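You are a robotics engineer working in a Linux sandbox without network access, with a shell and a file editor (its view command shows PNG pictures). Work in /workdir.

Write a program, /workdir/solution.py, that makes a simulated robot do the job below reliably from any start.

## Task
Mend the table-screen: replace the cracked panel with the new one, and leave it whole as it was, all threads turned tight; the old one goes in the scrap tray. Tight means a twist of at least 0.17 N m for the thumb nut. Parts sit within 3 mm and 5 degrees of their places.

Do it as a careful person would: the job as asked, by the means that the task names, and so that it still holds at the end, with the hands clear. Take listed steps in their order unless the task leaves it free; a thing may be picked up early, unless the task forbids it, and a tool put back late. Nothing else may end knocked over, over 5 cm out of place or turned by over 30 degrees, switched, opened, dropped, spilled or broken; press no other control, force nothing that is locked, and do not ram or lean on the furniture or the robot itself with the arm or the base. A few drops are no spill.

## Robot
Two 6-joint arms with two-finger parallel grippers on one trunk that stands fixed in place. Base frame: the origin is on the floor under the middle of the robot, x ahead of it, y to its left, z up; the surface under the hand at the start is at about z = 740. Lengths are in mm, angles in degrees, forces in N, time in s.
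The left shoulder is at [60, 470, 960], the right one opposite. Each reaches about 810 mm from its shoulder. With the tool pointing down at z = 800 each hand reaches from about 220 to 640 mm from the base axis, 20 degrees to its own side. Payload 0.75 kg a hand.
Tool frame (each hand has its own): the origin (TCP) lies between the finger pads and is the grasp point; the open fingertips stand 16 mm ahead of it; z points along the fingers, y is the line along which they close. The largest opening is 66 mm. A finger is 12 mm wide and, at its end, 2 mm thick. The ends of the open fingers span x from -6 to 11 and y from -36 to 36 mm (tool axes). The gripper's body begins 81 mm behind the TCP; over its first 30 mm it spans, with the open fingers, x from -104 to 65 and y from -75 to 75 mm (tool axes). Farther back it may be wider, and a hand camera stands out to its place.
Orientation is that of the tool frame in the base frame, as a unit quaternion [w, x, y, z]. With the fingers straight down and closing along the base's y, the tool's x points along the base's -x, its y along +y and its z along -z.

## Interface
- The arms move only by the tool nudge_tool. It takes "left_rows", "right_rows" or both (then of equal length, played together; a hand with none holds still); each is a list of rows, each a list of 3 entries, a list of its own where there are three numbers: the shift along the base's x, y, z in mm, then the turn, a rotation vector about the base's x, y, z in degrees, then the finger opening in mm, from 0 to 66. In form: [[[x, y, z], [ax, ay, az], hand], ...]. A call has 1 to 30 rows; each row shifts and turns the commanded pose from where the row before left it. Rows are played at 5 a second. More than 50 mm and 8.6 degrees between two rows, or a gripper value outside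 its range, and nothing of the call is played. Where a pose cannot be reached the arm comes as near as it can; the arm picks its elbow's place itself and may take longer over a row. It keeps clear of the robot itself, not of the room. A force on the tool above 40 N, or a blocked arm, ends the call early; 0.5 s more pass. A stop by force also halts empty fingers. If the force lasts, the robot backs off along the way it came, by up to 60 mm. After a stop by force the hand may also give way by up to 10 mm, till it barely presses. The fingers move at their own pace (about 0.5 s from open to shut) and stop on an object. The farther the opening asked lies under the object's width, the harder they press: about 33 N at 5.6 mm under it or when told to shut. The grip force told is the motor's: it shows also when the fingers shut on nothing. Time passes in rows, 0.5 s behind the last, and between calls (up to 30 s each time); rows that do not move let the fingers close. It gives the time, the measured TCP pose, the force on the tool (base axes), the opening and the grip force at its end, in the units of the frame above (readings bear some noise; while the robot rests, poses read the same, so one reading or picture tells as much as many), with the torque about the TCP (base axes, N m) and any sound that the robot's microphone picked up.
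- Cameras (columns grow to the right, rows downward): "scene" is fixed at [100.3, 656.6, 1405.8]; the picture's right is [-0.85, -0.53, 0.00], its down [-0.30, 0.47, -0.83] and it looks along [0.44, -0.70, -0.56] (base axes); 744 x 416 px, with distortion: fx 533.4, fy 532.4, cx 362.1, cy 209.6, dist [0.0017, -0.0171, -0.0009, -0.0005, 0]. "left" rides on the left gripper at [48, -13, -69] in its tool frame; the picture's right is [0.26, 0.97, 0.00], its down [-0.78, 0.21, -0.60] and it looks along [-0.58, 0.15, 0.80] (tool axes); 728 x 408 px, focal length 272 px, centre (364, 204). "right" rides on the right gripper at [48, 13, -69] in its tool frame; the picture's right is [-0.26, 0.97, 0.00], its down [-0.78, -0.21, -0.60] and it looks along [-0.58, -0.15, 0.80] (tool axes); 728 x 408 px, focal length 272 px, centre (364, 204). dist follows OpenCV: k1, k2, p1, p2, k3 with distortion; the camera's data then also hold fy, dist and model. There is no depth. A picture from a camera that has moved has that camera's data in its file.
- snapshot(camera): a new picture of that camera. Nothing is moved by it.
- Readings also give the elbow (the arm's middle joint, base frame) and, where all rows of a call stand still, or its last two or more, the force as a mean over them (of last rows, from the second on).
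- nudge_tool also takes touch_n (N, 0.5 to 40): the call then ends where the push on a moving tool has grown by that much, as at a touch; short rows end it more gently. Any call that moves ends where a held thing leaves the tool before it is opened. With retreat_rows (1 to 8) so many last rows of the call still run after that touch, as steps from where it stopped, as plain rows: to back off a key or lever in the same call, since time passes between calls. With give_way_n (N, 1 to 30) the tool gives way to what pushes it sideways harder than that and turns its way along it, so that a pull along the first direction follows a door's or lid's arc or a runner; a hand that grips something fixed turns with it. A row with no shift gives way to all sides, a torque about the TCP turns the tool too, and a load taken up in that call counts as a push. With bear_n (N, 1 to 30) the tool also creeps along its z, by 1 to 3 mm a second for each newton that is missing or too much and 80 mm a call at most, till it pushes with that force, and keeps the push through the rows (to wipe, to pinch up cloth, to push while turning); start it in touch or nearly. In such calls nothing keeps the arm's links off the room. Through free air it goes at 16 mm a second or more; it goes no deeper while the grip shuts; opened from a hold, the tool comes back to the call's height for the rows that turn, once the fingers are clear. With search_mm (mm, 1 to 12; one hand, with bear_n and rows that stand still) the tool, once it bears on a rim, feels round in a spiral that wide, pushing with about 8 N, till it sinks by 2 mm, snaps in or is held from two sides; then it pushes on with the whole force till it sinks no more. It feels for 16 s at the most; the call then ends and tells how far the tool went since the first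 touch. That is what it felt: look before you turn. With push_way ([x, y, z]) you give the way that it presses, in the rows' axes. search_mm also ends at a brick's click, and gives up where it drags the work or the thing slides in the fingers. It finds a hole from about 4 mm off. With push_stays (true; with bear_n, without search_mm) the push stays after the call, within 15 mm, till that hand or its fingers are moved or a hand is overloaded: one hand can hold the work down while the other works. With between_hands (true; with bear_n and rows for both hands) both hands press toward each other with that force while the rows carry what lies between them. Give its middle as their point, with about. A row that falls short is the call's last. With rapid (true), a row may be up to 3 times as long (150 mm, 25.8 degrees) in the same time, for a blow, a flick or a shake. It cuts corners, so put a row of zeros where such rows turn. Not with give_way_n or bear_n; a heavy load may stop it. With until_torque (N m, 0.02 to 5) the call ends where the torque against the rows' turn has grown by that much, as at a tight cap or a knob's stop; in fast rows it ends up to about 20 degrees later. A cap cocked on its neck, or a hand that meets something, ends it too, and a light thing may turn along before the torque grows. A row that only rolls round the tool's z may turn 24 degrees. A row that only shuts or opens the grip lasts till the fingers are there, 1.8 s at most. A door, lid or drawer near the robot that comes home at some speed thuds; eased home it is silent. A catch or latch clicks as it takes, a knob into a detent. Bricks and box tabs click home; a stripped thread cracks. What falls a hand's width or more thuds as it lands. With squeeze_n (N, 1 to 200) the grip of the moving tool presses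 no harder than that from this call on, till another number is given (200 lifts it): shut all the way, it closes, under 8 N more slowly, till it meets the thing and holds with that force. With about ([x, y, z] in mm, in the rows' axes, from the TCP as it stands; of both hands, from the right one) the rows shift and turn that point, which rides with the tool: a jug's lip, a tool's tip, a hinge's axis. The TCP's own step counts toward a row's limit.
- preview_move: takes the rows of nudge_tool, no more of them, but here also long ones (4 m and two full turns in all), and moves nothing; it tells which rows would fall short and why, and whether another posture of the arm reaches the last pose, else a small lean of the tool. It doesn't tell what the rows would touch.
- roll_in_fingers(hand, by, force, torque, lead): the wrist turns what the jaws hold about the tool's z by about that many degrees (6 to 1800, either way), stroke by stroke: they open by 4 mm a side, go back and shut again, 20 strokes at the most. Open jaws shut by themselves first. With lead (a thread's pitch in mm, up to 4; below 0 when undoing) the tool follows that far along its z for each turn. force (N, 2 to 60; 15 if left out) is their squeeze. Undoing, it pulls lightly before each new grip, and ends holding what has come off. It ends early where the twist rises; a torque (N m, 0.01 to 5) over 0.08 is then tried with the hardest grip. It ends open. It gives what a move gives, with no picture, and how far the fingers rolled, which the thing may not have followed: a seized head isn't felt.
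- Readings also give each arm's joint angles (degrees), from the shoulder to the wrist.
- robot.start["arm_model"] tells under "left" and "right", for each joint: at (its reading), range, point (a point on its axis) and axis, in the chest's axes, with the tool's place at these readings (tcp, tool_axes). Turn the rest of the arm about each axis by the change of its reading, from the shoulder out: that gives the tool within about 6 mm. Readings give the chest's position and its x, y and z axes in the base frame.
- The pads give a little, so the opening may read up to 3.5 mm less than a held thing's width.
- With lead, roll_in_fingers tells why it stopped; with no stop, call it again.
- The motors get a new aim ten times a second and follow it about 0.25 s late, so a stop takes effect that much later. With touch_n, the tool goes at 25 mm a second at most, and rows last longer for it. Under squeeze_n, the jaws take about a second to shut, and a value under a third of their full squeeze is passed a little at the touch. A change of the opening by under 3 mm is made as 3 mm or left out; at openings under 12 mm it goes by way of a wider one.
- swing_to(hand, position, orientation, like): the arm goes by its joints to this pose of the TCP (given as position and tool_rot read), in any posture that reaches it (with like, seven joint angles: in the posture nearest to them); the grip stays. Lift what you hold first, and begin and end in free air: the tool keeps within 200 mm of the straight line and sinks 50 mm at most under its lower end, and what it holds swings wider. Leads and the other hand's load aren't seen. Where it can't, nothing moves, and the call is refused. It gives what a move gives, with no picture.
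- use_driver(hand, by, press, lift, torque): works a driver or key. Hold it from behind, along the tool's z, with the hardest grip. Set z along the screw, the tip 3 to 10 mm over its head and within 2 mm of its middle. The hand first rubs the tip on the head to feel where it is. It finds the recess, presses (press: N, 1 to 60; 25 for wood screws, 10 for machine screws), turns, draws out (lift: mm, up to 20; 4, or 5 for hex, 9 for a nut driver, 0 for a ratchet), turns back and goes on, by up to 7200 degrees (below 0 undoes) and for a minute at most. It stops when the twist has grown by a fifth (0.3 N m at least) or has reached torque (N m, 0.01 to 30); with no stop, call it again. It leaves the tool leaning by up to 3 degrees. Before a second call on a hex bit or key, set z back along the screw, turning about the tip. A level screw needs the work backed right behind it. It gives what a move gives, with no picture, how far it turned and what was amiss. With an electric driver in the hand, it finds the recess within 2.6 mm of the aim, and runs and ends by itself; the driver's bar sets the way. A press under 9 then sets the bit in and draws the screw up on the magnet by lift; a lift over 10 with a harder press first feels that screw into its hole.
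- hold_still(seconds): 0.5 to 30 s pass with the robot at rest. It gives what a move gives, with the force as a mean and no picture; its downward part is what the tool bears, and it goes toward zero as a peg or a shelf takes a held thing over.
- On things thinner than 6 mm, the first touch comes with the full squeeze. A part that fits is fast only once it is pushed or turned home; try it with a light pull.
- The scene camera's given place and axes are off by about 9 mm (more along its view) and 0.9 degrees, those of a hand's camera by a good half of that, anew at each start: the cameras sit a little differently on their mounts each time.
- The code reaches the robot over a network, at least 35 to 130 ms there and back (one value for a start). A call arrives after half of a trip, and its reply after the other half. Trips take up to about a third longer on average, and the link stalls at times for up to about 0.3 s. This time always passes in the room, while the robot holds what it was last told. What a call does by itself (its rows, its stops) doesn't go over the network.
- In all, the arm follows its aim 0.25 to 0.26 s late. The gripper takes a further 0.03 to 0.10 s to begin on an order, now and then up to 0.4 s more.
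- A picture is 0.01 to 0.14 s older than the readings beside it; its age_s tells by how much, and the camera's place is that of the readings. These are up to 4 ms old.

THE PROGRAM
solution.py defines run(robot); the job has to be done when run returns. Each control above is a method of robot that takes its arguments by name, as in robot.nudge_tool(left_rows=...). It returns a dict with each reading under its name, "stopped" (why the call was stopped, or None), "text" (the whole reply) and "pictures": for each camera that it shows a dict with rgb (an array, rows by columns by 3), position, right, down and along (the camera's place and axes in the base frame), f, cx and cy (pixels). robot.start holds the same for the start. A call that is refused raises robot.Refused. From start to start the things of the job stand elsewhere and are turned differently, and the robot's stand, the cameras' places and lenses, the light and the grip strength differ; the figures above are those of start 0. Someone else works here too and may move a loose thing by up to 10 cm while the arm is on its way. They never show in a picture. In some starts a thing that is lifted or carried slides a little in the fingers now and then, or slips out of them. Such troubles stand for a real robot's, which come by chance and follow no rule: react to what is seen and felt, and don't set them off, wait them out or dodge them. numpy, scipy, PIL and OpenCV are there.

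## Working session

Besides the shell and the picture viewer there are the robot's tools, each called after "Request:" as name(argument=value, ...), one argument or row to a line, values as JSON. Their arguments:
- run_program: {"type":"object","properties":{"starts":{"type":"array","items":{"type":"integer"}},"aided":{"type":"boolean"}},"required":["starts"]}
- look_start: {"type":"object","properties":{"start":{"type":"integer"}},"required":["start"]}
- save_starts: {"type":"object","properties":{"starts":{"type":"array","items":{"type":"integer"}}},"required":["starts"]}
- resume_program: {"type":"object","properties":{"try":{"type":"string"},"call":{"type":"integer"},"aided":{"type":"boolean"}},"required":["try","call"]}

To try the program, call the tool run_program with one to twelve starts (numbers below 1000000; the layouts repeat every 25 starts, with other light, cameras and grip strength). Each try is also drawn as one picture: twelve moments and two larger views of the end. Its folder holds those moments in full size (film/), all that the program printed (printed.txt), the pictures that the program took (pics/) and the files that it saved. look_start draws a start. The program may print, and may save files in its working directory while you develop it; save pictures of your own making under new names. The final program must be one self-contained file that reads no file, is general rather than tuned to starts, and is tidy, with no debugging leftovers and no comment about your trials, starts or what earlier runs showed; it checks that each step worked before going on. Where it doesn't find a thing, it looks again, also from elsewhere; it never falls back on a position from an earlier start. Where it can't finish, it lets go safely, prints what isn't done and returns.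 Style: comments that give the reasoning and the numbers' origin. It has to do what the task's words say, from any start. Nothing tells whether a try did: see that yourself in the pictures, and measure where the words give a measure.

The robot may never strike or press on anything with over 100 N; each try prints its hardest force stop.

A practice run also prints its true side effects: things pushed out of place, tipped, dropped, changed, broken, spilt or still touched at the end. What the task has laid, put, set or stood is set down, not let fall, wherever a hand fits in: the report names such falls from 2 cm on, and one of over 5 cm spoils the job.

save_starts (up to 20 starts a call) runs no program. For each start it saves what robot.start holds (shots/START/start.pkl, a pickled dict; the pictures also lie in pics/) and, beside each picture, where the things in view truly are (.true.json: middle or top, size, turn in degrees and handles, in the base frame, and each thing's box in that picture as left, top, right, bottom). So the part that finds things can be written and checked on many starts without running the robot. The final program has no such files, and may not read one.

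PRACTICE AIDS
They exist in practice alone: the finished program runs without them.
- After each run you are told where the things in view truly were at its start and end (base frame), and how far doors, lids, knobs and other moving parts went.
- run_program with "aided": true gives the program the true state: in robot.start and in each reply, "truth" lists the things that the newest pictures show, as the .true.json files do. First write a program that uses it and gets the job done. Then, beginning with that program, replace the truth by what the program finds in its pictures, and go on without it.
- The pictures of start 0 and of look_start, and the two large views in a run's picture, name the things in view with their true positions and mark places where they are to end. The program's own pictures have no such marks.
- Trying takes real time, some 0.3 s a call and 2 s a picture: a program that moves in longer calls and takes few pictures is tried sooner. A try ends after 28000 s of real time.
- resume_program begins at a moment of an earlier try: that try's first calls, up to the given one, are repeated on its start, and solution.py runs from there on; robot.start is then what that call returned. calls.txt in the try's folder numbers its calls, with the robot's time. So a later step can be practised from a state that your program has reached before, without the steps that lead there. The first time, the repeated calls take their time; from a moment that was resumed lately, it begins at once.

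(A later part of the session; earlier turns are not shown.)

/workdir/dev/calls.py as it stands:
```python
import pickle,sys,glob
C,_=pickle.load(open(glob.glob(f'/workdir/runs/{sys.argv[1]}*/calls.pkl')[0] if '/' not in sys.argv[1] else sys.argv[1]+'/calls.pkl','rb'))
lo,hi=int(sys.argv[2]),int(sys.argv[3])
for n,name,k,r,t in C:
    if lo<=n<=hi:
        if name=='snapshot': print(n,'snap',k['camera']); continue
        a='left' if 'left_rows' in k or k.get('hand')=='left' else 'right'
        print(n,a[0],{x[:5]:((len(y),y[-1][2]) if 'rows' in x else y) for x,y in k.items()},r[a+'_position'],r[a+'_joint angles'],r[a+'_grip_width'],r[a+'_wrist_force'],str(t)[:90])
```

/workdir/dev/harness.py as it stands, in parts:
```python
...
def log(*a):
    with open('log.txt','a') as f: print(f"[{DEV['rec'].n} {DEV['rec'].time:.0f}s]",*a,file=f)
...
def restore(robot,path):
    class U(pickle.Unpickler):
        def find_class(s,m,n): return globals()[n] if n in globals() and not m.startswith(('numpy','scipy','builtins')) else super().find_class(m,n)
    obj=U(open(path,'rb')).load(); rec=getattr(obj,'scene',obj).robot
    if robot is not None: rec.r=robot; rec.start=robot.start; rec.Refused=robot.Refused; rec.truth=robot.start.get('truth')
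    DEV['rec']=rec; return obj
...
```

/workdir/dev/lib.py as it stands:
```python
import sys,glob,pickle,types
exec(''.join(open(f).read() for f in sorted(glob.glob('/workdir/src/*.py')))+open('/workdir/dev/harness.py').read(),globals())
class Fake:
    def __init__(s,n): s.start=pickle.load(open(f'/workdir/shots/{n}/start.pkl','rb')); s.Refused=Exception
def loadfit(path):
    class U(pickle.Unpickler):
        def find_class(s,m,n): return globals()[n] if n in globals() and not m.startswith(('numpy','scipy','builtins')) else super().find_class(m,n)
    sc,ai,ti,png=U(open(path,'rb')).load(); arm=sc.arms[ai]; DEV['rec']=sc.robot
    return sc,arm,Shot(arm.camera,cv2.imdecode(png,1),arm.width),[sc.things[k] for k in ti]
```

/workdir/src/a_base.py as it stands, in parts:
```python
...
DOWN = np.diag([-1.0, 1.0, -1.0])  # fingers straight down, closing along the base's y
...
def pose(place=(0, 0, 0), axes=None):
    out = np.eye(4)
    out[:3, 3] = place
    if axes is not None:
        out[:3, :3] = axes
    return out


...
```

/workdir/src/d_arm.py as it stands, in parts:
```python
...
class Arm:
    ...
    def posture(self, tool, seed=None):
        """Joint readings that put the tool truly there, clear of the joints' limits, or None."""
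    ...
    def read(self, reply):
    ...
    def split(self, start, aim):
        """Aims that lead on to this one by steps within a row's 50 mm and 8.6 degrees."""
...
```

Request:
run_program(
  starts=[1,2,3,5,11,15],
  aided=true,
)

```text
start 1: the program ran to its end; ended at 605 s after 234 calls; force stops 5, the hardest at 61 N; side effects: screen stand was pushed out of place; screen rail is still touched; picture: runs/033_start1/film.png
truly, at the start (base frame, mm): new panel middle [454.0, 308.0, 807.0], turned 10.0 degrees; crest rail middle [490.0, 95.0, 894.0], turned -90.0 degrees; thumb nut middle [490.0, 183.0, 899.0], turned -90.0 degrees; thumb nut middle [490.0, 7.0, 899.0], turned -90.0 degrees; cracked panel middle [490.0, 95.0, 819.0], turned -90.0 degrees; scrap tray top [421.0, -149.0, 744.0], turned -90.0 degrees; table screen stand middle [490.0, 95.0, 822.0], turned -90.0 degrees; slotted holder middle [454.0, 308.0, 755.0], turned 10.0 degrees; scrap tray middle [421.0, -149.0, 755.0], turned -90.0 degrees; table screen leaflet middle [693.0, 169.0, 873.0], turned -98.0 degrees
truly, at the end (base frame, mm): new panel middle [454.0, 308.0, 807.0], turned 10.0 degrees; crest rail middle [237.0, 329.0, 1063.0], turned 180.0 degrees; thumb nut middle [483.0, 76.0, 747.0], turned -144.0 degrees; thumb nut middle [484.0, 126.0, 747.0], turned -114.0 degrees; cracked panel middle [370.0, 100.0, 819.0], turned -90.0 degrees; scrap tray top [421.0, -149.0, 744.0], turned -90.0 degrees; slotted holder middle [454.0, 308.0, 755.0], turned 10.0 degrees; table screen stand middle [369.0, 100.0, 822.0], turned -90.0 degrees; scrap tray middle [421.0, -149.0, 755.0], turned -90.0 degrees
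TROUBLE the left arm was stopped in row 6 (left hand): the force on the tool passed its limit at 54 N (the readings are from after the stop); the commanded pose is now the measured one
TROUBLE the left arm was stopped in row 5 (left hand): the force on the tool passed its limit at 56 N (the readings are from after the stop); the commanded pose is now the measured one
TROUBLE the left arm was stopped in row 4 (left hand): the force on the tool passed its limit at 58 N (the readings are from after the stop); the commanded pose is now the measured one
TROUBLE the left arm was stopped in row 4 (left hand): the force on the tool passed its limit at 61 N (the readings are from after the stop); the commanded pose is now the measured one
TROUBLE the left arm was stopped in row 5 (left hand): the force on the tool passed its limit at 52 N (the readings are from after the stop); the commanded pose is now the measured one

start 2: the program ran to its end; ended at 604 s after 230 calls; force stops 0; side effects: screen stand was pushed out of place; screen cracked is still touched; picture: runs/033_start2/film.png
truly, at the start (base frame, mm): new panel middle [340.0, 305.0, 807.0], turned 34.0 degrees; crest rail middle [440.0, 95.0, 894.0], turned -90.0 degrees; thumb nut middle [440.0, 183.0, 899.0], turned -90.0 degrees; thumb nut middle [440.0, 7.0, 899.0], turned -90.0 degrees; cracked panel middle [440.0, 95.0, 819.0], turned -90.0 degrees; scrap tray top [432.0, -148.0, 744.0], turned -89.0 degrees; table screen stand middle [440.0, 95.0, 822.0], turned -90.0 degrees; slotted holder middle [340.0, 305.0, 755.0], turned 34.0 degrees; scrap tray middle [432.0, -148.0, 755.0], turned -89.0 degrees; table screen leaflet middle [637.0, 219.0, 873.0], turned -84.0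 degrees
truly, at the end (base frame, mm): new panel middle [340.0, 305.0, 807.0], turned 34.0 degrees; crest rail middle [264.0, 108.0, 754.0], turned 90.0 degrees; thumb nut middle [302.0, 138.0, 747.0], turned 120.0 degrees; thumb nut middle [304.0, -9.0, 747.0], turned 41.0 degrees; cracked panel middle [241.0, -330.0, 1027.0], turned 0.0 degrees; scrap tray top [432.0, -148.0, 744.0], turned -89.0 degrees; slotted holder middle [340.0, 305.0, 755.0], turned 34.0 degrees; scrap tray middle [432.0, -148.0, 755.0], turned -89.0 degrees; red t-shirt middle [383.0, 600.0, 770.0], its own corners (two of the hem, then the upper outer ends) [[306.0, 621.0, 742.0], [372.0, 571.0, 745.0], [371.0, 514.0, 741.0], [328.0, 689.0, 741.0]], the middle of its top edge [481.0, 575.0, 749.0], 18% lying open
TROUBLE the left thumb nut isn't seen where it should be
TROUBLE the right arm has no free way to [ 406. -136.  883.]
TROUBLE the right arm has no free way to [ 406. -136.  883.]
TROUBLE the right arm has no free way to [ 406. -136.  883.]
TROUBLE the right arm has no free way to [ 406. -136.  883.]

start 3: the program ran to its end; ended at 797 s after 347 calls; force stops 3, the hardest at 42 N; side effects: none; picture: runs/033_start3/film.png
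truly, at the start (base frame, mm): new panel middle [341.0, 151.0, 807.0], turned 12.0 degrees; crest rail middle [440.0, -55.0, 894.0], turned -90.0 degrees; thumb nut middle [440.0, 33.0, 899.0], turned -90.0 degrees; thumb nut middle [440.0, -143.0, 899.0], turned -90.0 degrees; cracked panel middle [440.0, -55.0, 819.0], turned -90.0 degrees; scrap tray top [369.0, -302.0, 744.0], turned -91.0 degrees; slotted holder middle [341.0, 151.0, 755.0], turned 12.0 degrees; table screen stand middle [440.0, -55.0, 822.0], turned -90.0 degrees; scrap tray middle [369.0, -302.0, 755.0], turned -91.0 degrees; table screen leaflet middle [614.0, 15.0, 873.0], turned -90.0 degrees
truly, at the end (base frame, mm): new panel middle [414.0, -32.0, 819.0], turned -100.0 degrees; crest rail middle [413.0, -33.0, 894.0], turned -100.0 degrees; thumb nut middle [429.0, 54.0, 904.0], turned 22.0 degrees; thumb nut middle [328.0, -122.0, 747.0], turned 64.0 degrees; cracked panel middle [364.0, -287.0, 747.0], turned 177.0 degrees; scrap tray top [369.0, -302.0, 744.0], turned -91.0 degrees; scrap tray middle [369.0, -302.0, 755.0], turned -91.0 degrees; red t-shirt middle [383.0, 450.0, 770.0], its own corners (two of the hem, then the upper outer ends) [[306.0, 471.0, 742.0], [372.0, 421.0, 745.0], [371.0, 364.0, 741.0], [328.0, 539.0, 741.0]], the middle of its top edge [482.0, 425.0, 749.0], 18% lying open; slotted holder middle [341.0, 151.0, 755.0], turned 12.0 degrees
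TROUBLE the right arm can't reach [ 367. -270.  839.]
TROUBLE the left arm was stopped in row 13 (left hand): the held thing left the tool; the commanded pose is now the measured one
TROUBLE the right arm was stopped in row 6 (right hand): the force on the tool passed its limit at 40 N (the readings are from after the stop); the commanded pose is now the measured one
TROUBLE the right arm was stopped in row 6 (right hand): the force on the tool passed its limit at 42 N (the readings are from after the stop); the commanded pose is now the measured one
TROUBLE the right arm was stopped in row 6 (right hand): the force on the tool passed its limit at 41 N (the readings are from after the stop); the commanded pose is now the measured one

start 5: the program ran to its end; ended at 1185 s after 553 calls; force stops 0; side effects: none; picture: runs/033_start5/film.png
truly, at the start (base frame, mm): new panel middle [380.0, 229.0, 807.0], turned -7.0 degrees; crest rail middle [440.0, 45.0, 894.0], turned -90.0 degrees; thumb nut middle [440.0, 133.0, 899.0], turned -90.0 degrees; thumb nut middle [440.0, -43.0, 899.0], turned -90.0 degrees; cracked panel middle [440.0, 45.0, 819.0], turned -90.0 degrees; scrap tray top [401.0, -197.0, 744.0], turned -92.0 degrees; slotted holder middle [380.0, 229.0, 755.0], turned -7.0 degrees; scrap tray middle [401.0, -197.0, 755.0], turned -92.0 degrees; table screen stand middle [440.0, 45.0, 822.0], turned -90.0 degrees; table screen leaflet middle [606.0, 168.0, 873.0], turned -90.0 degrees
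truly, at the end (base frame, mm): new panel middle [426.0, 28.0, 819.0], turned -92.0 degrees; crest rail middle [426.0, 26.0, 894.0], turned 88.0 degrees; thumb nut middle [429.0, 115.0, 899.0], turned 148.0 degrees; thumb nut middle [422.0, -61.0, 899.0], turned 125.0 degrees; cracked panel middle [406.0, -174.0, 747.0], turned 178.0 degrees; scrap tray top [401.0, -197.0, 744.0], turned -92.0 degrees; slotted holder middle [380.0, 227.0, 755.0], turned -6.0 degrees; scrap tray middle [401.0, -197.0, 755.0], turned -92.0 degrees; red t-shirt middle [383.0, 550.0, 770.0], its own corners (two of the hem, then the upper outer ends) [[306.0, 571.0, 742.0], [372.0, 521.0, 745.0], [371.0, 464.0, 741.0], [328.0, 639.0, 741.0]], the middle of its top edge [482.0, 525.0, 749.0], 18% lying open
TROUBLE the new panel isn't seen where it should be
done

start 11: the program ran to its end; ended at 525 s after 209 calls; force stops 5, the hardest at 52 N; side effects: screen stand was pushed out of place; screen rail is still touched; picture: runs/033_start11/film.png
truly, at the start (base frame, mm): new panel middle [393.0, 316.0, 807.0], turned 5.0 degrees; crest rail middle [440.0, 145.0, 894.0], turned -90.0 degrees; thumb nut middle [440.0, 233.0, 899.0], turned -90.0 degrees; thumb nut middle [440.0, 57.0, 899.0], turned -90.0 degrees; cracked panel middle [440.0, 145.0, 819.0], turned -90.0 degrees; scrap tray top [391.0, -90.0, 744.0], turned -96.0 degrees; scrap tray middle [391.0, -90.0, 755.0], turned -96.0 degrees; table screen stand middle [440.0, 145.0, 822.0], turned -90.0 degrees; slotted holder middle [393.0, 316.0, 755.0], turned 5.0 degrees; table screen leaflet middle [612.0, 237.0, 873.0], turned -87.0 degrees
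truly, at the end (base frame, mm): new panel middle [393.0, 316.0, 807.0], turned 5.0 degrees; crest rail middle [234.0, 329.0, 1080.0], turned 180.0 degrees; thumb nut middle [428.0, 216.0, 747.0], turned -117.0 degrees; thumb nut middle [428.0, 156.0, 747.0], turned 68.0 degrees; cracked panel middle [316.0, 139.0, 819.0], turned -86.0 degrees; scrap tray top [391.0, -90.0, 744.0], turned -96.0 degrees; slotted holder middle [393.0, 316.0, 755.0], turned 5.0 degrees; table screen stand middle [316.0, 139.0, 822.0], turned -86.0 degrees; scrap tray middle [391.0, -90.0, 755.0], turned -96.0 degrees
TROUBLE the left arm was stopped in row 7 (left hand): the force on the tool passed its limit at 40 N (the readings are from after the stop); the commanded pose is now the measured one
TROUBLE the left arm was stopped in row 7 (left hand): the force on the tool passed its limit at 52 N (the readings are from after the stop); the commanded pose is now the measured one
TROUBLE the left arm was stopped in row 7 (left hand): the force on the tool passed its limit at 45 N (the readings are from after the stop); the commanded pose is now the measured one
TROUBLE the left arm was stopped in row 8 (left hand): the force on the tool passed its limit at 52 N (the readings are from after the stop); the commanded pose is now the measured one
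TROUBLE the left arm was stopped in row 7 (left hand): the force on the tool passed its limit at 50 N (the readings are from after the stop); the commanded pose is now the measured one

start 15: the program ran to its end; ended at 550 s after 229 calls; force stops 0; side effects: none; picture: runs/033_start15/film.png
truly, at the start (base frame, mm): new panel middle [364.0, 183.0, 807.0], turned 7.0 degrees; crest rail middle [440.0, -5.0, 894.0], turned -90.0 degrees; thumb nut middle [440.0, 83.0, 899.0], turned -90.0 degrees; thumb nut middle [440.0, -93.0, 899.0], turned -90.0 degrees; cracked panel middle [440.0, -5.0, 819.0], turned -90.0 degrees; scrap tray top [369.0, -227.0, 744.0], turned -92.0 degrees; slotted holder middle [364.0, 183.0, 755.0], turned 7.0 degrees; table screen stand middle [440.0, -5.0, 822.0], turned -90.0 degrees; scrap tray middle [369.0, -227.0, 755.0], turned -92.0 degrees; table screen leaflet middle [633.0, 71.0, 873.0], turned -95.0 degrees
truly, at the end (base frame, mm): new panel middle [364.0, 183.0, 807.0], turned 7.0 degrees; crest rail middle [298.0, 38.0, 754.0], turned -90.0 degrees; thumb nut middle [337.0, 61.0, 747.0], turned 112.0 degrees; thumb nut middle [336.0, -90.0, 747.0], turned 43.0 degrees; cracked panel middle [371.0, -205.0, 747.0], turned -2.0 degrees; scrap tray top [369.0, -227.0, 744.0], turned -92.0 degrees; scrap tray middle [369.0, -227.0, 755.0], turned -92.0 degrees; red t-shirt middle [383.0, 500.0, 770.0], its own corners (two of the hem, then the upper outer ends) [[306.0, 521.0, 742.0], [372.0, 471.0, 745.0], [371.0, 414.0, 741.0], [328.0, 589.0, 741.0]], the middle of its top edge [482.0, 475.0, 749.0], 18% lying open; slotted holder middle [364.0, 183.0, 755.0], turned 7.0 degrees
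TROUBLE the left thumb nut isn't seen where it should be
TROUBLE the right thumb nut isn't seen where it should be
TROUBLE the new panel isn't seen where it should be
TROUBLE the new panel isn't seen where it should be
TROUBLE the new panel isn't seen where it should be
```

```bash
cd /workdir && for s in 1 11; do grep -v "fit \|CHECKP\|stroke" runs/033_start$s/log.txt | cut -c1-150 | head -24; done; python3 dev/calls.py runs/033_start1 200 216 | cut -c1-220
```

```text
[12 12s] STEP survey
[31 96s] STEP draw_near
[43 160s] slid (392.1,104.7,742.3|1.1 0.4 -2.3) to (378.4,106.7,740.0|0.0 0.0 0.3)
[45 164s] slid (384.7,103.6,742.7|1.2 0.3 -0.8) to (378.4,106.7,740.0|0.0 0.0 0.3)
[47 166s] slid (384.3,103.6,742.9|1.2 0.4 -0.8) to (378.4,106.7,740.0|0.0 0.0 0.3)
[52 172s] STEP draw_near
[63 227s] slid (381.6,103.2,741.5|0.9 0.5 -1.8) to (368.4,106.7,740.0|0.0 0.0 0.3)
[65 230s] slid (376.0,102.4,741.6|0.9 0.5 -1.2) to (368.4,106.7,740.0|0.0 0.0 0.3)
[67 233s] slid (371.3,105.6,741.6|0.9 0.5 -0.6) to (368.4,106.7,740.0|0.0 0.0 0.3)
[72 239s] STEP unscrew left thumb nut
[123 357s] STEP park left
[123 357s] park at (480.0,80.0,740.0|-0.0 -0.0 -90.0)
[127 381s] touch at (482.7,77.6,740.3|0.2 -0.9 -90.0)
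[131 386s] STEP unscrew right thumb nut
[183 498s] STEP park left
[183 498s] park at (480.0,130.0,740.0|-0.0 -0.0 -90.0)
[187 518s] touch at (482.9,127.6,739.7|0.1 -0.9 -90.0)
[191 523s] STEP lift_rail
[201 546s] STEP park left
[201 546s] park at (320.0,390.0,740.0|0.0 0.0 0.0)
[205 558s] TROUBLE the left arm was stopped in row 6 (left hand): the force on the tool passed its limit at 54 N (the readings are from after the stop
[208 560s] STEP park left
[208 560s] park at (320.0,390.0,740.0|0.0 0.0 0.0)
[212 568s] TROUBLE the left arm was stopped in row 5 (left hand): the force on the tool passed its limit at 56 N (the readings are from after the stop
[12 11s] STEP survey
[30 94s] STEP draw_near
[41 157s] slid (330.5,145.8,742.2|0.7 0.0 -1.8) to (321.3,147.5,740.1|-0.0 -0.0 0.3)
[43 160s] slid (321.6,146.9,743.1|0.7 0.1 -0.1) to (321.3,147.5,740.1|-0.0 -0.0 0.3)
[48 166s] STEP unscrew left thumb nut
[96 279s] STEP park left
[96 279s] park at (430.0,220.0,740.0|-0.0 -0.0 -90.0)
[100 300s] touch at (431.9,218.8,739.9|0.2 -0.6 -90.5)
[104 304s] STEP unscrew right thumb nut
[159 419s] STEP park left
[159 419s] park at (430.0,160.0,740.0|0.0 0.0 90.0)
[162 433s] touch at (432.1,158.6,739.9|-0.6 -0.1 90.0)
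[166 438s] STEP lift_rail
[176 462s] STEP park left
[176 462s] park at (280.0,420.0,740.0|0.0 0.0 0.0)
[180 474s] TROUBLE the left arm was stopped in row 7 (left hand): the force on the tool passed its limit at 40 N (the readings are from after the stop
[183 477s] STEP park left
[183 477s] park at (280.0,420.0,740.0|0.0 0.0 0.0)
[187 485s] TROUBLE the left arm was stopped in row 7 (left hand): the force on the tool passed its limit at 52 N (the readings are from after the stop
[190 488s] STEP park left
[190 488s] park at (280.0,420.0,740.0|0.0 0.0 0.0)
[194 497s] TROUBLE the left arm was stopped in row 7 (left hand): the force on the tool passed its limit at 45 N (the readings are from after the stop
[197 499s] STEP park left
[197 499s] park at (280.0,420.0,740.0|0.0 0.0 0.0)
200 l {'left_': (13, 0.0)} [369.5, 100.4, 944.1] [49.8, 26.1, 0.0, 75.3, 0.5, 77.8, 138.6] 22.8 [-2.0, 2.7, -2.7] []
201 snap left
202 l {'left_': (20, 0.0)} [317.4, 393.5, 802.4] [16.3, 7.5, 0.0, 138.2, 0.7, 34.0, 104.7] 10.8 [-0.5, 0.4, -1.8] []
203 l {'left_': (8, 0.0)} [322.2, 391.8, 773.6] [16.5, 13.5, 0.0, 138.3, 0.4, 26.9, 105.0] 10.8 [-6.8, 2.9, 29.5] []
204 l {'left_': (10, 0.0)} [322.3, 391.5, 768.8] [16.5, 14.4, 0.0, 138.5, 0.5, 25.6, 104.8] 11.2 [0.3, -0.6, 6.9] ['stops so far: 1, the hardest at 54 N', 'stopped in row 6 (left hand): the force on the t
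205 l {'hand': 'left', 'posit': [325.052749736437, 390.6865673073456, 769.9317034284613], 'orien': [0.00678580490240913, -0.6996358503547403, 0.7142979052900275, -0.01556059923346945], 'like': [16.51978510784539, 14.3109
206 l {'left_': (1, 0.0)} [322.3, 391.5, 768.8] [16.5, 14.4, 0.0, 138.6, 0.5, 25.6, 104.8] 10.8 [-0.1, 0.1, 10.6] ['stops so far: 1, the hardest at 54 N']
207 r {'right': (1, 44.0)} [236.1, -332.6, 1082.5] [36.9, -25.2, 0.0, 110.3, 1.2, 95.4, 38.3] 43.6 [0.1, 1.1, 1.5] ['stops so far: 1, the hardest at 54 N']
208 r {'right': (1, 44.0)} [236.1, -332.6, 1082.5] [36.9, -25.2, 0.0, 110.3, 1.2, 95.4, 38.3] 43.6 [-0.3, 0.4, 1.1] ['stops so far: 1, the hardest at 54 N']
209 l {'left_': (7, 0.0)} [319.0, 392.2, 800.9] [16.5, 7.5, 0.0, 138.5, 0.5, 32.6, 104.9] 10.8 [-0.8, 0.0, -0.6] ['stops so far: 1, the hardest at 54 N']
210 l {'left_': (8, 0.0)} [318.7, 392.8, 768.4] [16.4, 14.5, 0.0, 138.6, 0.5, 26.6, 104.6] 10.8 [-9.1, 3.3, 16.5] ['stops so far: 1, the hardest at 54 N']
211 l {'left_': (9, 0.0)} [319.3, 392.6, 768.7] [16.3, 14.4, 0.0, 138.6, 0.8, 26.4, 104.2] 10.8 [0.5, -0.3, 3.4] ['stops so far: 2, the hardest at 56 N', 'stopped in row 5 (left hand): the force on the t
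212 l {'hand': 'left', 'posit': [322.7746857322865, 391.67894129490077, 770.5796567626866], 'orien': [0.0028729267628760983, -0.6989004437875055, 0.7151268103231951, -0.01111580507276685], 'like': [16.347520201688305, 14
213 l {'left_': (1, 0.0)} [319.4, 392.6, 768.7] [16.4, 14.4, 0.0, 138.6, 0.7, 26.4, 104.3] 10.8 [-2.7, 1.0, 2.8] ['stops so far: 2, the hardest at 56 N']
214 r {'right': (1, 44.0)} [236.4, -333.3, 1082.4] [36.7, -25.2, 0.0, 110.3, 1.2, 95.4, 38.1] 43.6 [-1.2, -0.1, -0.6] ['stops so far: 2, the hardest at 56 N']
215 r {'right': (1, 44.0)} [236.4, -333.3, 1082.4] [36.7, -25.2, 0.0, 110.3, 1.2, 95.4, 38.1] 43.6 [-0.5, -0.9, -0.5] ['stops so far: 2, the hardest at 56 N']
216 l {'left_': (7, 0.0)} [320.3, 392.0, 802.9] [16.4, 7.8, 0.0, 137.6, 0.7, 34.2, 104.5] 10.8 [-1.4, 0.4, -0.6] ['stops so far: 2, the hardest at 56 N']
```

View /workdir/runs/033_start1/film.png

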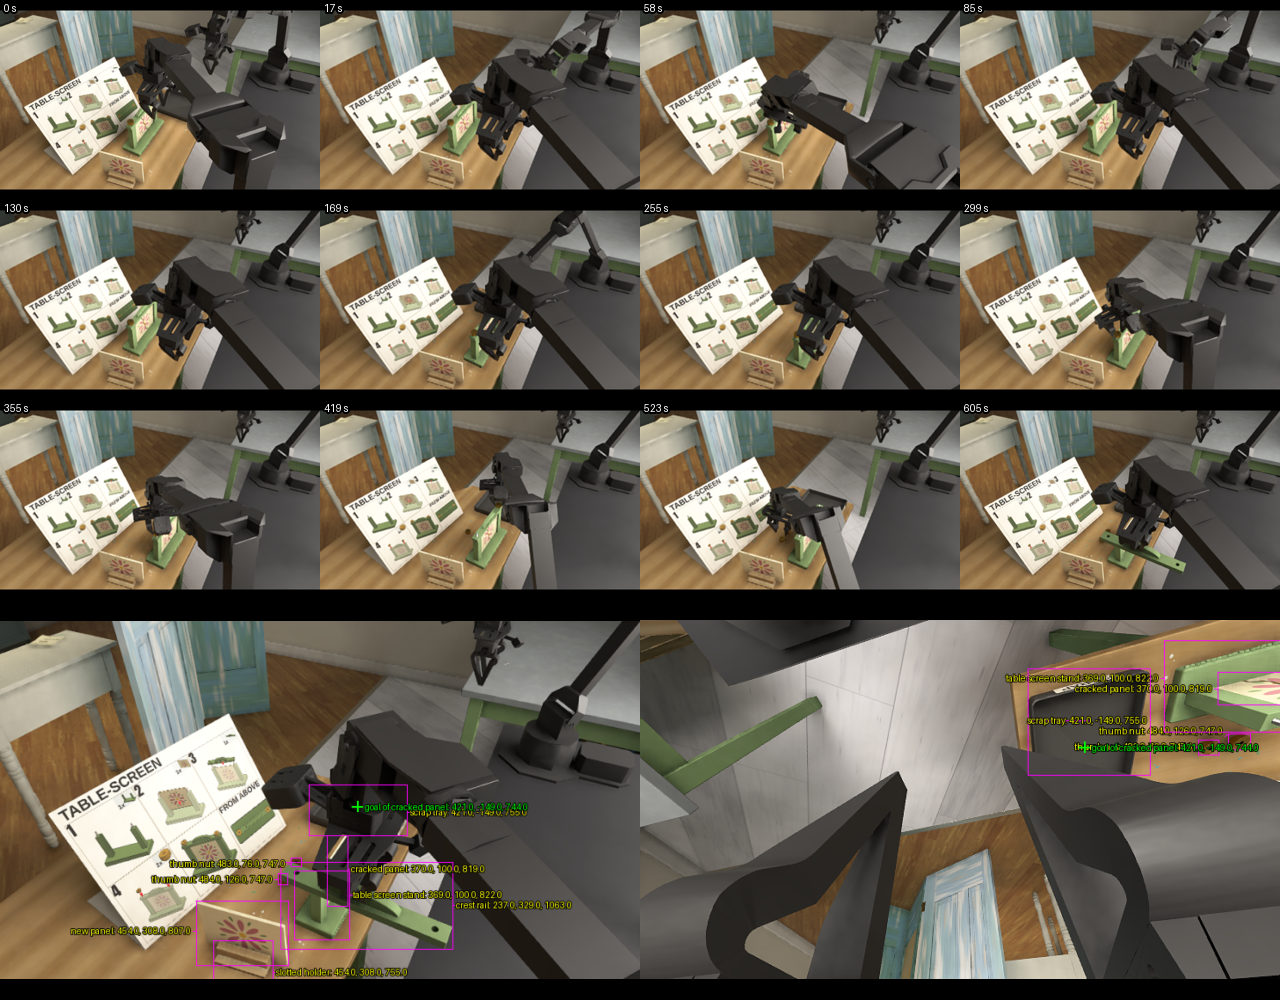

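```bash
cd /workdir && python3 - <<'EOF'
exec(open('/workdir/dev/lib.py').read())
job=restore(None,'runs/033_start1/ck_201.pkl')
for a in job.arms: print(a.limits.T,a.offsets,a.hand_length)
a=job.arms[0]; print(a.posture(pose((320,390,752),DOWN)))
job=restore(None,'runs/033_start11/ck_176.pkl'); a=job.arms[0]; print(a.offsets,a.posture(pose((280,420,752),DOWN)))
EOF
python3 dev/calls.py runs/033_start11 176 180 | cut -c1-170;  grep -v "fit \|CHECKP\|stroke" runs/033_start3/log.txt | cut -c1-150 | sed -n '12,60p'
```

```text
[[-175. -104.    2. -175. -105. -175.]
 [ 175.   70.  178.  175.  126.  175.]] [ 0.1   0.42 -0.48 -0.78  0.87  1.88] 199.8221209011016
[[-175. -104.    2. -175. -105. -175.]
 [ 175.   70.  178.  175.  126.  175.]] [ 0.52  0.38 -0.06 -1.13 -0.96 -0.89] 199.7172501340393
[ 17.02  17.85 138.37   0.84  22.93  15.13]
[-0.24  0.06  0.06 -0.28 -0.63 -2.38] [ 13.07  13.95 147.51   0.13  19.02  15.32]
176 snap left
177 l {'left_': (21, 0.0)} [277.2, 422.4, 804.3] [12.5, 1.3, 0.0, 146.7, -0.3, 32.9, 105.4] 22.8 [-0.5, -0.4, -1.2] []
178 l {'left_': (9, 0.0)} [277.6, 422.3, 765.3] [12.8, 10.9, 0.0, 147.3, -1.5, 23.0, 106.8] 22.8 [1.7, 0.5, -1.8] []
179 l {'left_': (9, 0.0)} [277.4, 422.6, 756.1] [12.9, 13.0, 0.0, 147.6, -1.6, 20.3, 106.8] 22.8 [-0.1, 0.1, 5.8] ['stops so far: 1, the hardest at 40 N', 'stopped in row
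180 l {'hand': 'left', 'posit': [280.86339240840914, 421.5894943957068, 758.7911242285545], 'orien': [-0.004321871384901827, 0.7220159963111868, -0.6918561274216614, -0.0
[169 411s] touch at (330.9,-118.7,738.2|0.6 0.5 -180.0)
[173 415s] STEP lift_rail
[183 441s] STEP park right
[183 441s] park at (280.0,-40.0,740.0|0.0 0.0 0.0)
[186 452s] touch at (282.2,-35.0,739.0|0.8 -0.4 -0.2)
[190 456s] STEP pull_old
[201 488s] STEP scrap_old right
[201 488s] laying (24, 70) [40, 40, 18, 7, 18, 40]
[204 501s] tray seen True
[205 505s] foot (-1.0,70.5,6.7|15.5 15.6 -89.0)
[206 506s] TROUBLE the right arm can't reach [ 367. -270.  839.]
[210 509s] STEP fetch new panel    
[220 538s] STEP set_in left 
[230 572s] seen [  0.02  -0.37   0.18   1.49   0.06 124.66]
[234 577s] settled [ -0.17  -0.32   0.04   1.45  -0.77 127.44]
[236 580s] seen [  0.65  -0.55   0.15   0.99   2.11 110.97]
[238 586s] seen [ 0.1  -0.31  0.1   1.1   0.68 -0.89]
[242 591s] free [-0.08 -0.05  0.09 -0.11  0.   -0.49]
[242 591s] STEP fetch rail    
[252 619s] STEP set_in right 
[261 640s] seen [-0.16 -0.66 -0.5  -0.68 -0.57 28.5 ]
[265 646s] settled [ 0.24 -0.06  0.19 -0.29  1.48 30.34]
[267 648s] seen [-0.39  0.49 -0.12  0.24 -1.19 16.14]
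[269 651s] seen [-0.08 -0.07 -0.09  1.62 -0.71 -0.62]
[273 656s] free [ 0.17  0.01 -0.16  0.49  0.24 -0.42]
[273 656s] STEP fetch_nut left thumb nut
[287 685s] STEP start_nut left
[294 698s] hover [ -0.61   0.07 117.82   0.84  -0.16  20.78]
[298 703s] settled [  0.07  -0.15 117.81  -0.23   1.13  13.85]
[299 706s] lowered [ -0.67  -0.05 117.72  -0.38   0.35   5.71]
[300 706s] seen [ -0.58   0.08 117.49   0.28  -0.18   5.58]
[308 720s] started 157.07358640104815
[312 728s] TROUBLE the left arm was stopped in row 13 (left hand): the held thing left the tool; the commanded pose is now the measured one
[316 732s] STEP fetch_nut right thumb nut
[324 753s] TROUBLE the right arm was stopped in row 6 (right hand): the force on the tool passed its limit at 40 N (the readings are from after the st
[328 756s] STEP fetch_nut right thumb nut
[335 773s] TROUBLE the right arm was stopped in row 6 (right hand): the force on the tool passed its limit at 42 N (the readings are from after the st
[339 776s] STEP fetch_nut right thumb nut
[346 792s] TROUBLE the right arm was stopped in row 6 (right hand): the force on the tool passed its limit at 41 N (the readings are from after the st
[347 797s] EST screen(433.9,-34.6,739.5|0.1 0.1 -0.5) nutR(330.4,-119.1,740.2|0.0 0.0 -0.1) tray(376.1,-296.4,739.8|0.0 0.0 0.0)
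```

```bash
cd /workdir && python3 dev/calls.py runs/033_start3 299 326 | cut -c1-210; sed -n '/STEP start_nut left/,/STEP fetch_nut right/p' runs/033_start3/log.txt | cut -c1-150 | grep "fit"; ls runs/033_start3/ | grep "L03[012].*jpg"
```

```text
299 l {'left_': (11, 0.0)} [435.3, 48.4, 918.7] [47.0, 47.0, 0.0, 43.7, 3.7, 88.1, 167.8] 23.8 [10.2, -10.2, 4.8] []
300 snap left
301 l {'left_': (15, 0.0)} [435.1, 48.0, 917.9] [47.0, 46.8, 0.0, 44.0, 3.8, 87.7, -167.5] 23.2 [3.9, -4.4, 0.1] []
302 l {'left_': (1, 0.0)} [435.1, 48.0, 917.9] [47.0, 46.8, 0.0, 44.1, 3.8, 87.7, -167.8] 23.2 [-2.9, 3.8, -3.0] []
303 l {'left_': (1, 36.0)} [435.0, 47.8, 918.0] [47.0, 46.8, 0.0, 44.0, 3.8, 87.7, -167.7] 36.2 [-3.7, 4.0, -1.6] []
304 l {'left_': (15, 36.0)} [435.6, 47.9, 916.5] [47.0, 46.8, 0.0, 44.3, 3.8, 87.4, 167.3] 36.2 [4.1, -4.0, 0.9] []
305 snap left
306 l {'left_': (3, 36.0)} [433.8, 49.7, 920.2] [47.1, 46.8, 0.0, 43.7, 3.4, 88.6, 167.7] 36.2 [-8.3, 8.8, -2.3] []
307 l {'left_': (3, 36.0)} [432.9, 49.8, 913.7] [47.1, 46.8, 0.0, 44.9, 3.5, 87.7, 167.6] 36.2 [-5.8, 6.1, -2.7] []
308 l {'left_': (3, 36.0)} [433.9, 48.7, 918.0] [47.1, 46.9, 0.0, 43.9, 3.7, 88.3, 167.2] 36.2 [-2.0, 2.2, -1.4] []
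309 l {'left_': (1, 0.0), 'squee': 12} [434.4, 48.2, 917.1] [47.1, 46.9, 0.0, 44.1, 3.6, 87.8, 167.2] 23.0 [2.6, -4.0, 0.8] []
310 l {'left_': (7, 0.0)} [435.1, 47.4, 910.0] [47.1, 46.9, 0.0, 45.4, 3.6, 86.2, 167.1] 22.7 [-6.0, 6.4, 1.7] []
311 l {'left_': (15, 0.0)} [439.2, 51.5, 906.2] [46.7, 47.0, 0.0, 45.9, 3.2, 85.7, -118.3] 0.0 [8.2, -7.4, 1.4] ['stopped in row 13 (left hand): the held thing left the tool; the commanded pose is now t
312 l {'hand': 'left', 'posit': [441.19103474304075, 49.23153082338699, 920.1212267609108], 'orien': [0.03842328973082943, 0.9904549169244521, 0.1321747363369485, -0.007248959973386715], 'like': [46.67562983219
313 l {'left_': (1, 0.0)} [439.1, 51.8, 908.5] [46.7, 47.0, 0.0, 45.5, 3.2, 86.1, -118.3] 0.0 [-6.8, 7.6, -2.4] []
314 l {'left_': (1, 44.0)} [439.5, 50.9, 908.6] [46.7, 47.0, 0.0, 45.5, 3.3, 85.9, -118.3] 44.0 [4.1, -3.8, 0.8] []
315 r {'right': (1, 44.0)} [229.4, -332.6, 1083.8] [36.3, -25.3, 0.0, 110.2, 3.0, 97.0, 39.4] 43.7 [-0.5, -1.0, -1.0] []
316 r {'right': (1, 44.0)} [229.4, -332.6, 1083.9] [36.3, -25.3, 0.0, 110.2, 3.0, 97.1, 39.4] 43.7 [-0.3, -0.9, -1.7] []
317 l {'left_': (28, 44.0)} [235.8, 322.3, 1080.7] [36.9, -25.1, 0.0, 110.7, 3.7, 93.4, 40.8] 44.0 [0.5, 0.2, 0.3] []
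318 r {'right': (12, 44.0)} [243.4, -134.6, 909.8] [70.7, 8.7, 0.0, 110.9, -21.4, 58.6, 72.0] 43.7 [-0.2, 0.5, -2.0] []
319 snap right
320 r {'right': (1, 44.0)} [243.5, -134.5, 909.9] [70.7, 8.7, 0.0, 110.9, -21.4, 58.6, 72.0] 43.7 [-1.4, -0.6, -2.0] []
321 r {'right': (24, 44.0)} [336.5, -120.8, 829.9] [50.5, 27.9, 0.0, 96.2, 3.0, 54.9, -33.5] 43.5 [-9.9, -9.6, 24.3] []
322 snap right
323 r {'right': (10, 44.0)} [340.6, -119.8, 822.5] [50.4, 28.7, 0.0, 96.5, 2.5, 52.8, -32.4] 43.5 [-0.6, -0.1, 1.2] ['stops so far: 1, the hardest at 40 N', 'stopped in row 6 (right hand): the force on the 
324 r {'hand': 'right', 'posit': [342.04795617451845, -117.75425398004444, 826.5574845036008], 'orien': [0.020313322635124295, -0.6519519614703142, 0.757683332515492, 0.021493638285538633], 'like': [50.38994968
325 l {'left_': (1, 44.0)} [236.1, 322.2, 1080.6] [36.9, -25.1, 0.0, 110.7, 3.6, 93.3, 40.8] 44.0 [-1.1, -0.3, -0.8] ['stops so far: 1, the hardest at 40 N']
326 l {'left_': (1, 44.0)} [236.1, 322.2, 1080.7] [36.9, -25.1, 0.0, 110.7, 3.6, 93.3, 40.8] 44.0 [-1.0, -0.3, -0.5] ['stops so far: 1, the hardest at 40 N']
[289 692s]   fit l 0.97 nutL:0.95/20 screen:0.94/15 rail:0.96/47 new:1.00/34 s2.4 nutL(-1.4,-0.0,19.3|0.0 179.9 0.2) screen(434.6,-34.5,739.3|0.1 0.1 
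[291 695s]   fit l 0.96 nutL:0.89/9 screen:1.00/11 rail:0.96/26 new:1.00/9 s1.3 nutL(-1.5,0.0,19.4|-0.0 179.9 0.3) screen(434.4,-34.8,739.4|0.1 0.2 -0
[294 698s]   fit l 0.98 nutL:0.89/9 screen:1.00/12 rail:1.00/26 new:1.00/11 s1.0 nutL(-1.5,0.1,19.5|0.0 179.9 0.3) screen(434.4,-34.7,739.4|0.1 0.2 -0
[300 706s]   fit l 0.98 nutL:1.00/12 screen:1.00/14 rail:0.95/21 new:1.00/11 s1.5 nutL(-1.5,0.0,19.4|-0.0 180.0 0.3) screen(434.2,-34.4,739.5|0.1 0.1 
[305 715s]   fit l 0.98 screen:1.00/15 rail:0.97/30 nutL:0.96/25 new:1.00/11 s1.4 screen(433.9,-34.6,739.6|0.1 0.1 -0.5)
L0300_66l.jpg
L0305_67l.jpg
L0319_68r.jpg
L0322_69r.jpg
```

View /workdir/runs/033_start3/film.png

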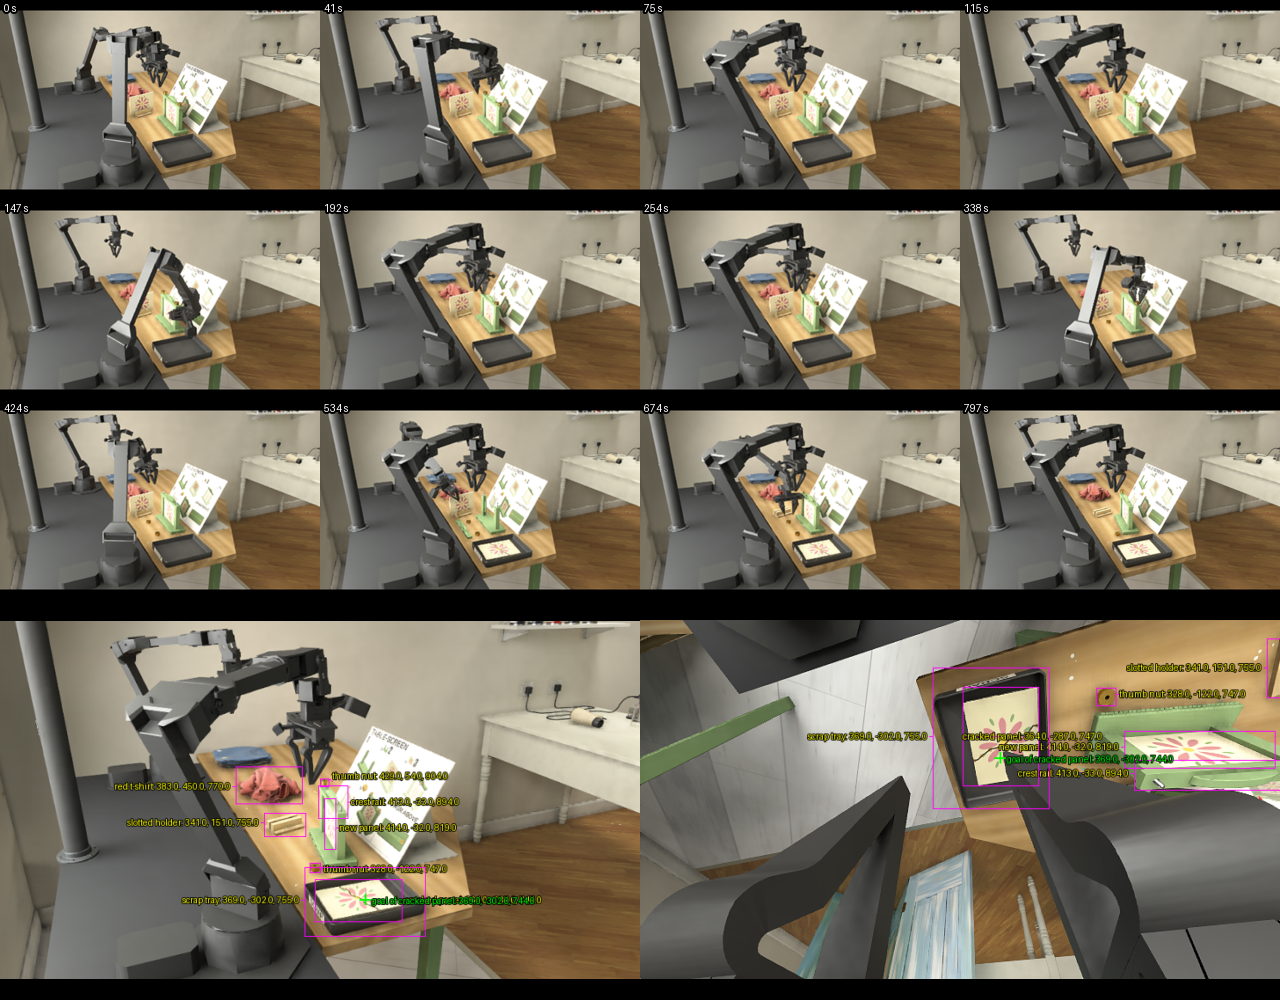

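```bash
cd /workdir && grep -H "FAIL" runs/033_start{1,2,3,5,11,15}/log.txt | cut -c10-170; python3 - <<'EOF'
import re,glob
out=[]
for s in (2,5,15):
    d=f'/workdir/runs/033_start{s}'
    for l in open(d+'/log.txt'):
        if 'FAIL' in l: out+=glob.glob(f"{d}/L{int(l[1:].split()[0]):04d}_*.jpg")[:1]
print(' '.join(out))
open('/tmp/fails','w').write(' '.join(out))
EOF
cat dev/grid.py dev/showfit.py
```

```text
start2/log.txt:[120 313s]   fit l FAIL 0.26 nutL:0.26/32 s0.7 nutL(302.1,138.0,740.0|-0.0 -0.0 -179.9)
start5/log.txt:[218 544s]   fit r FAIL 0.00 tray:0.00/0 s0.0 tray(404.3,-202.3,739.8|0.0 0.0 176.4)
start5/log.txt:[232 585s]   fit l FAIL 0.60 new:0.60/47 s1.1 new(387.3,223.5,747.7|0.1 -0.1 82.8)
start5/log.txt:[250 636s]   fit r FAIL 0.57 new:0.22/63 screen:0.87/73 s4.0 new(-42.1,0.0,95.4|-110.5 110.5 -29.5) screen(434.9,21.0,740.3|0.0 -0.2 -2.4)
start15/log.txt:[28 89s]   fit l FAIL 0.31 new:0.31/76 s0.8 new(314.0,262.0,748.0|0.0 0.0 162.0)
start15/log.txt:[30 95s]   fit l FAIL 0.30 new:0.30/43 s1.5 new(324.0,202.0,748.0|0.0 0.0 156.0)
start15/log.txt:[94 243s]   fit l FAIL 0.33 nutL:0.33/36 s0.5 nutL(342.5,57.3,740.0|0.0 0.0 179.9)
start15/log.txt:[158 378s]   fit r FAIL 0.31 nutR:0.31/35 s0.1 nutR(339.8,-92.0,740.0|-0.0 -0.0 -180.0)
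start15/log.txt:[210 504s]   fit l FAIL 0.41 new:0.41/34 s2.2 new(370.2,179.6,747.9|-0.1 -0.0 96.9)
start15/log.txt:[219 524s]   fit l FAIL 0.45 new:0.45/34 s2.2 new(370.3,179.1,747.9|-0.1 -0.1 96.9)
start15/log.txt:[228 542s]   fit l FAIL 0.41 new:0.41/34 s2.3 new(370.5,179.3,747.8|-0.2 -0.1 96.9)
/workdir/runs/033_start2/L0120_21l.jpg /workdir/runs/033_start5/L0218_41r.jpg /workdir/runs/033_start5/L0232_44l.jpg /workdir/runs/033_start5/L0250_47r.jpg /workdir/runs/033_start15/L0028_07l.jpg /workdir/runs/033_start15/L0030_08l.jpg /workdir/runs/033_start15/L0094_20l.jpg /workdir/runs/033_start15/L0158_31r.jpg /workdir/runs/033_start15/L0210_42l.jpg /workdir/runs/033_start15/L0219_44l.jpg /workdir/runs/033_start15/L0228_46l.jpg
import sys,numpy as np
from PIL import Image,ImageDraw
out=sys.argv[1]; nc=int(sys.argv[2]); fs=sys.argv[3:]
ims=[Image.open(f).convert('RGB') for f in fs]
w,h=max(i.width for i in ims),max(i.height for i in ims)
G=Image.new('RGB',(w*nc,h*((len(ims)+nc-1)//nc)))
for k,i in enumerate(ims):
    ImageDraw.Draw(i).text((4,4),fs[k].split('/')[-1],fill=(255,255,0))
    G.paste(i,((k%nc)*w,(k//nc)*h))
G.save(out)
exec(open('/workdir/dev/lib.py').read())
# usage: showfit.py paint zoom files...
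paint=globals()[sys.argv[1]]; rows=[]
DEV['verbose']=False; DEV['dump']=False; os.chdir('/tmp')
for f in sys.argv[2:]:
    sc,arm,shot,things=loadfit(f if f[0]=='/' else '/workdir/'+f)
    sh=_fit(sc,arm,shot,things); print(f,'%.2f'%sc.share,{AB.get(t.name,t.name):(round(v,2),round(sc.seen[t])) for t,v in sc.shares.items()})
    rows.append(np.hstack([overlay(sc,arm,shot,things,f[-30:])[...,::-1],cv2.cvtColor(np.uint8(255*shot.paint[paint]),cv2.COLOR_GRAY2BGR)]))
cv2.imwrite('/tmp/g.png',np.vstack(rows))
```

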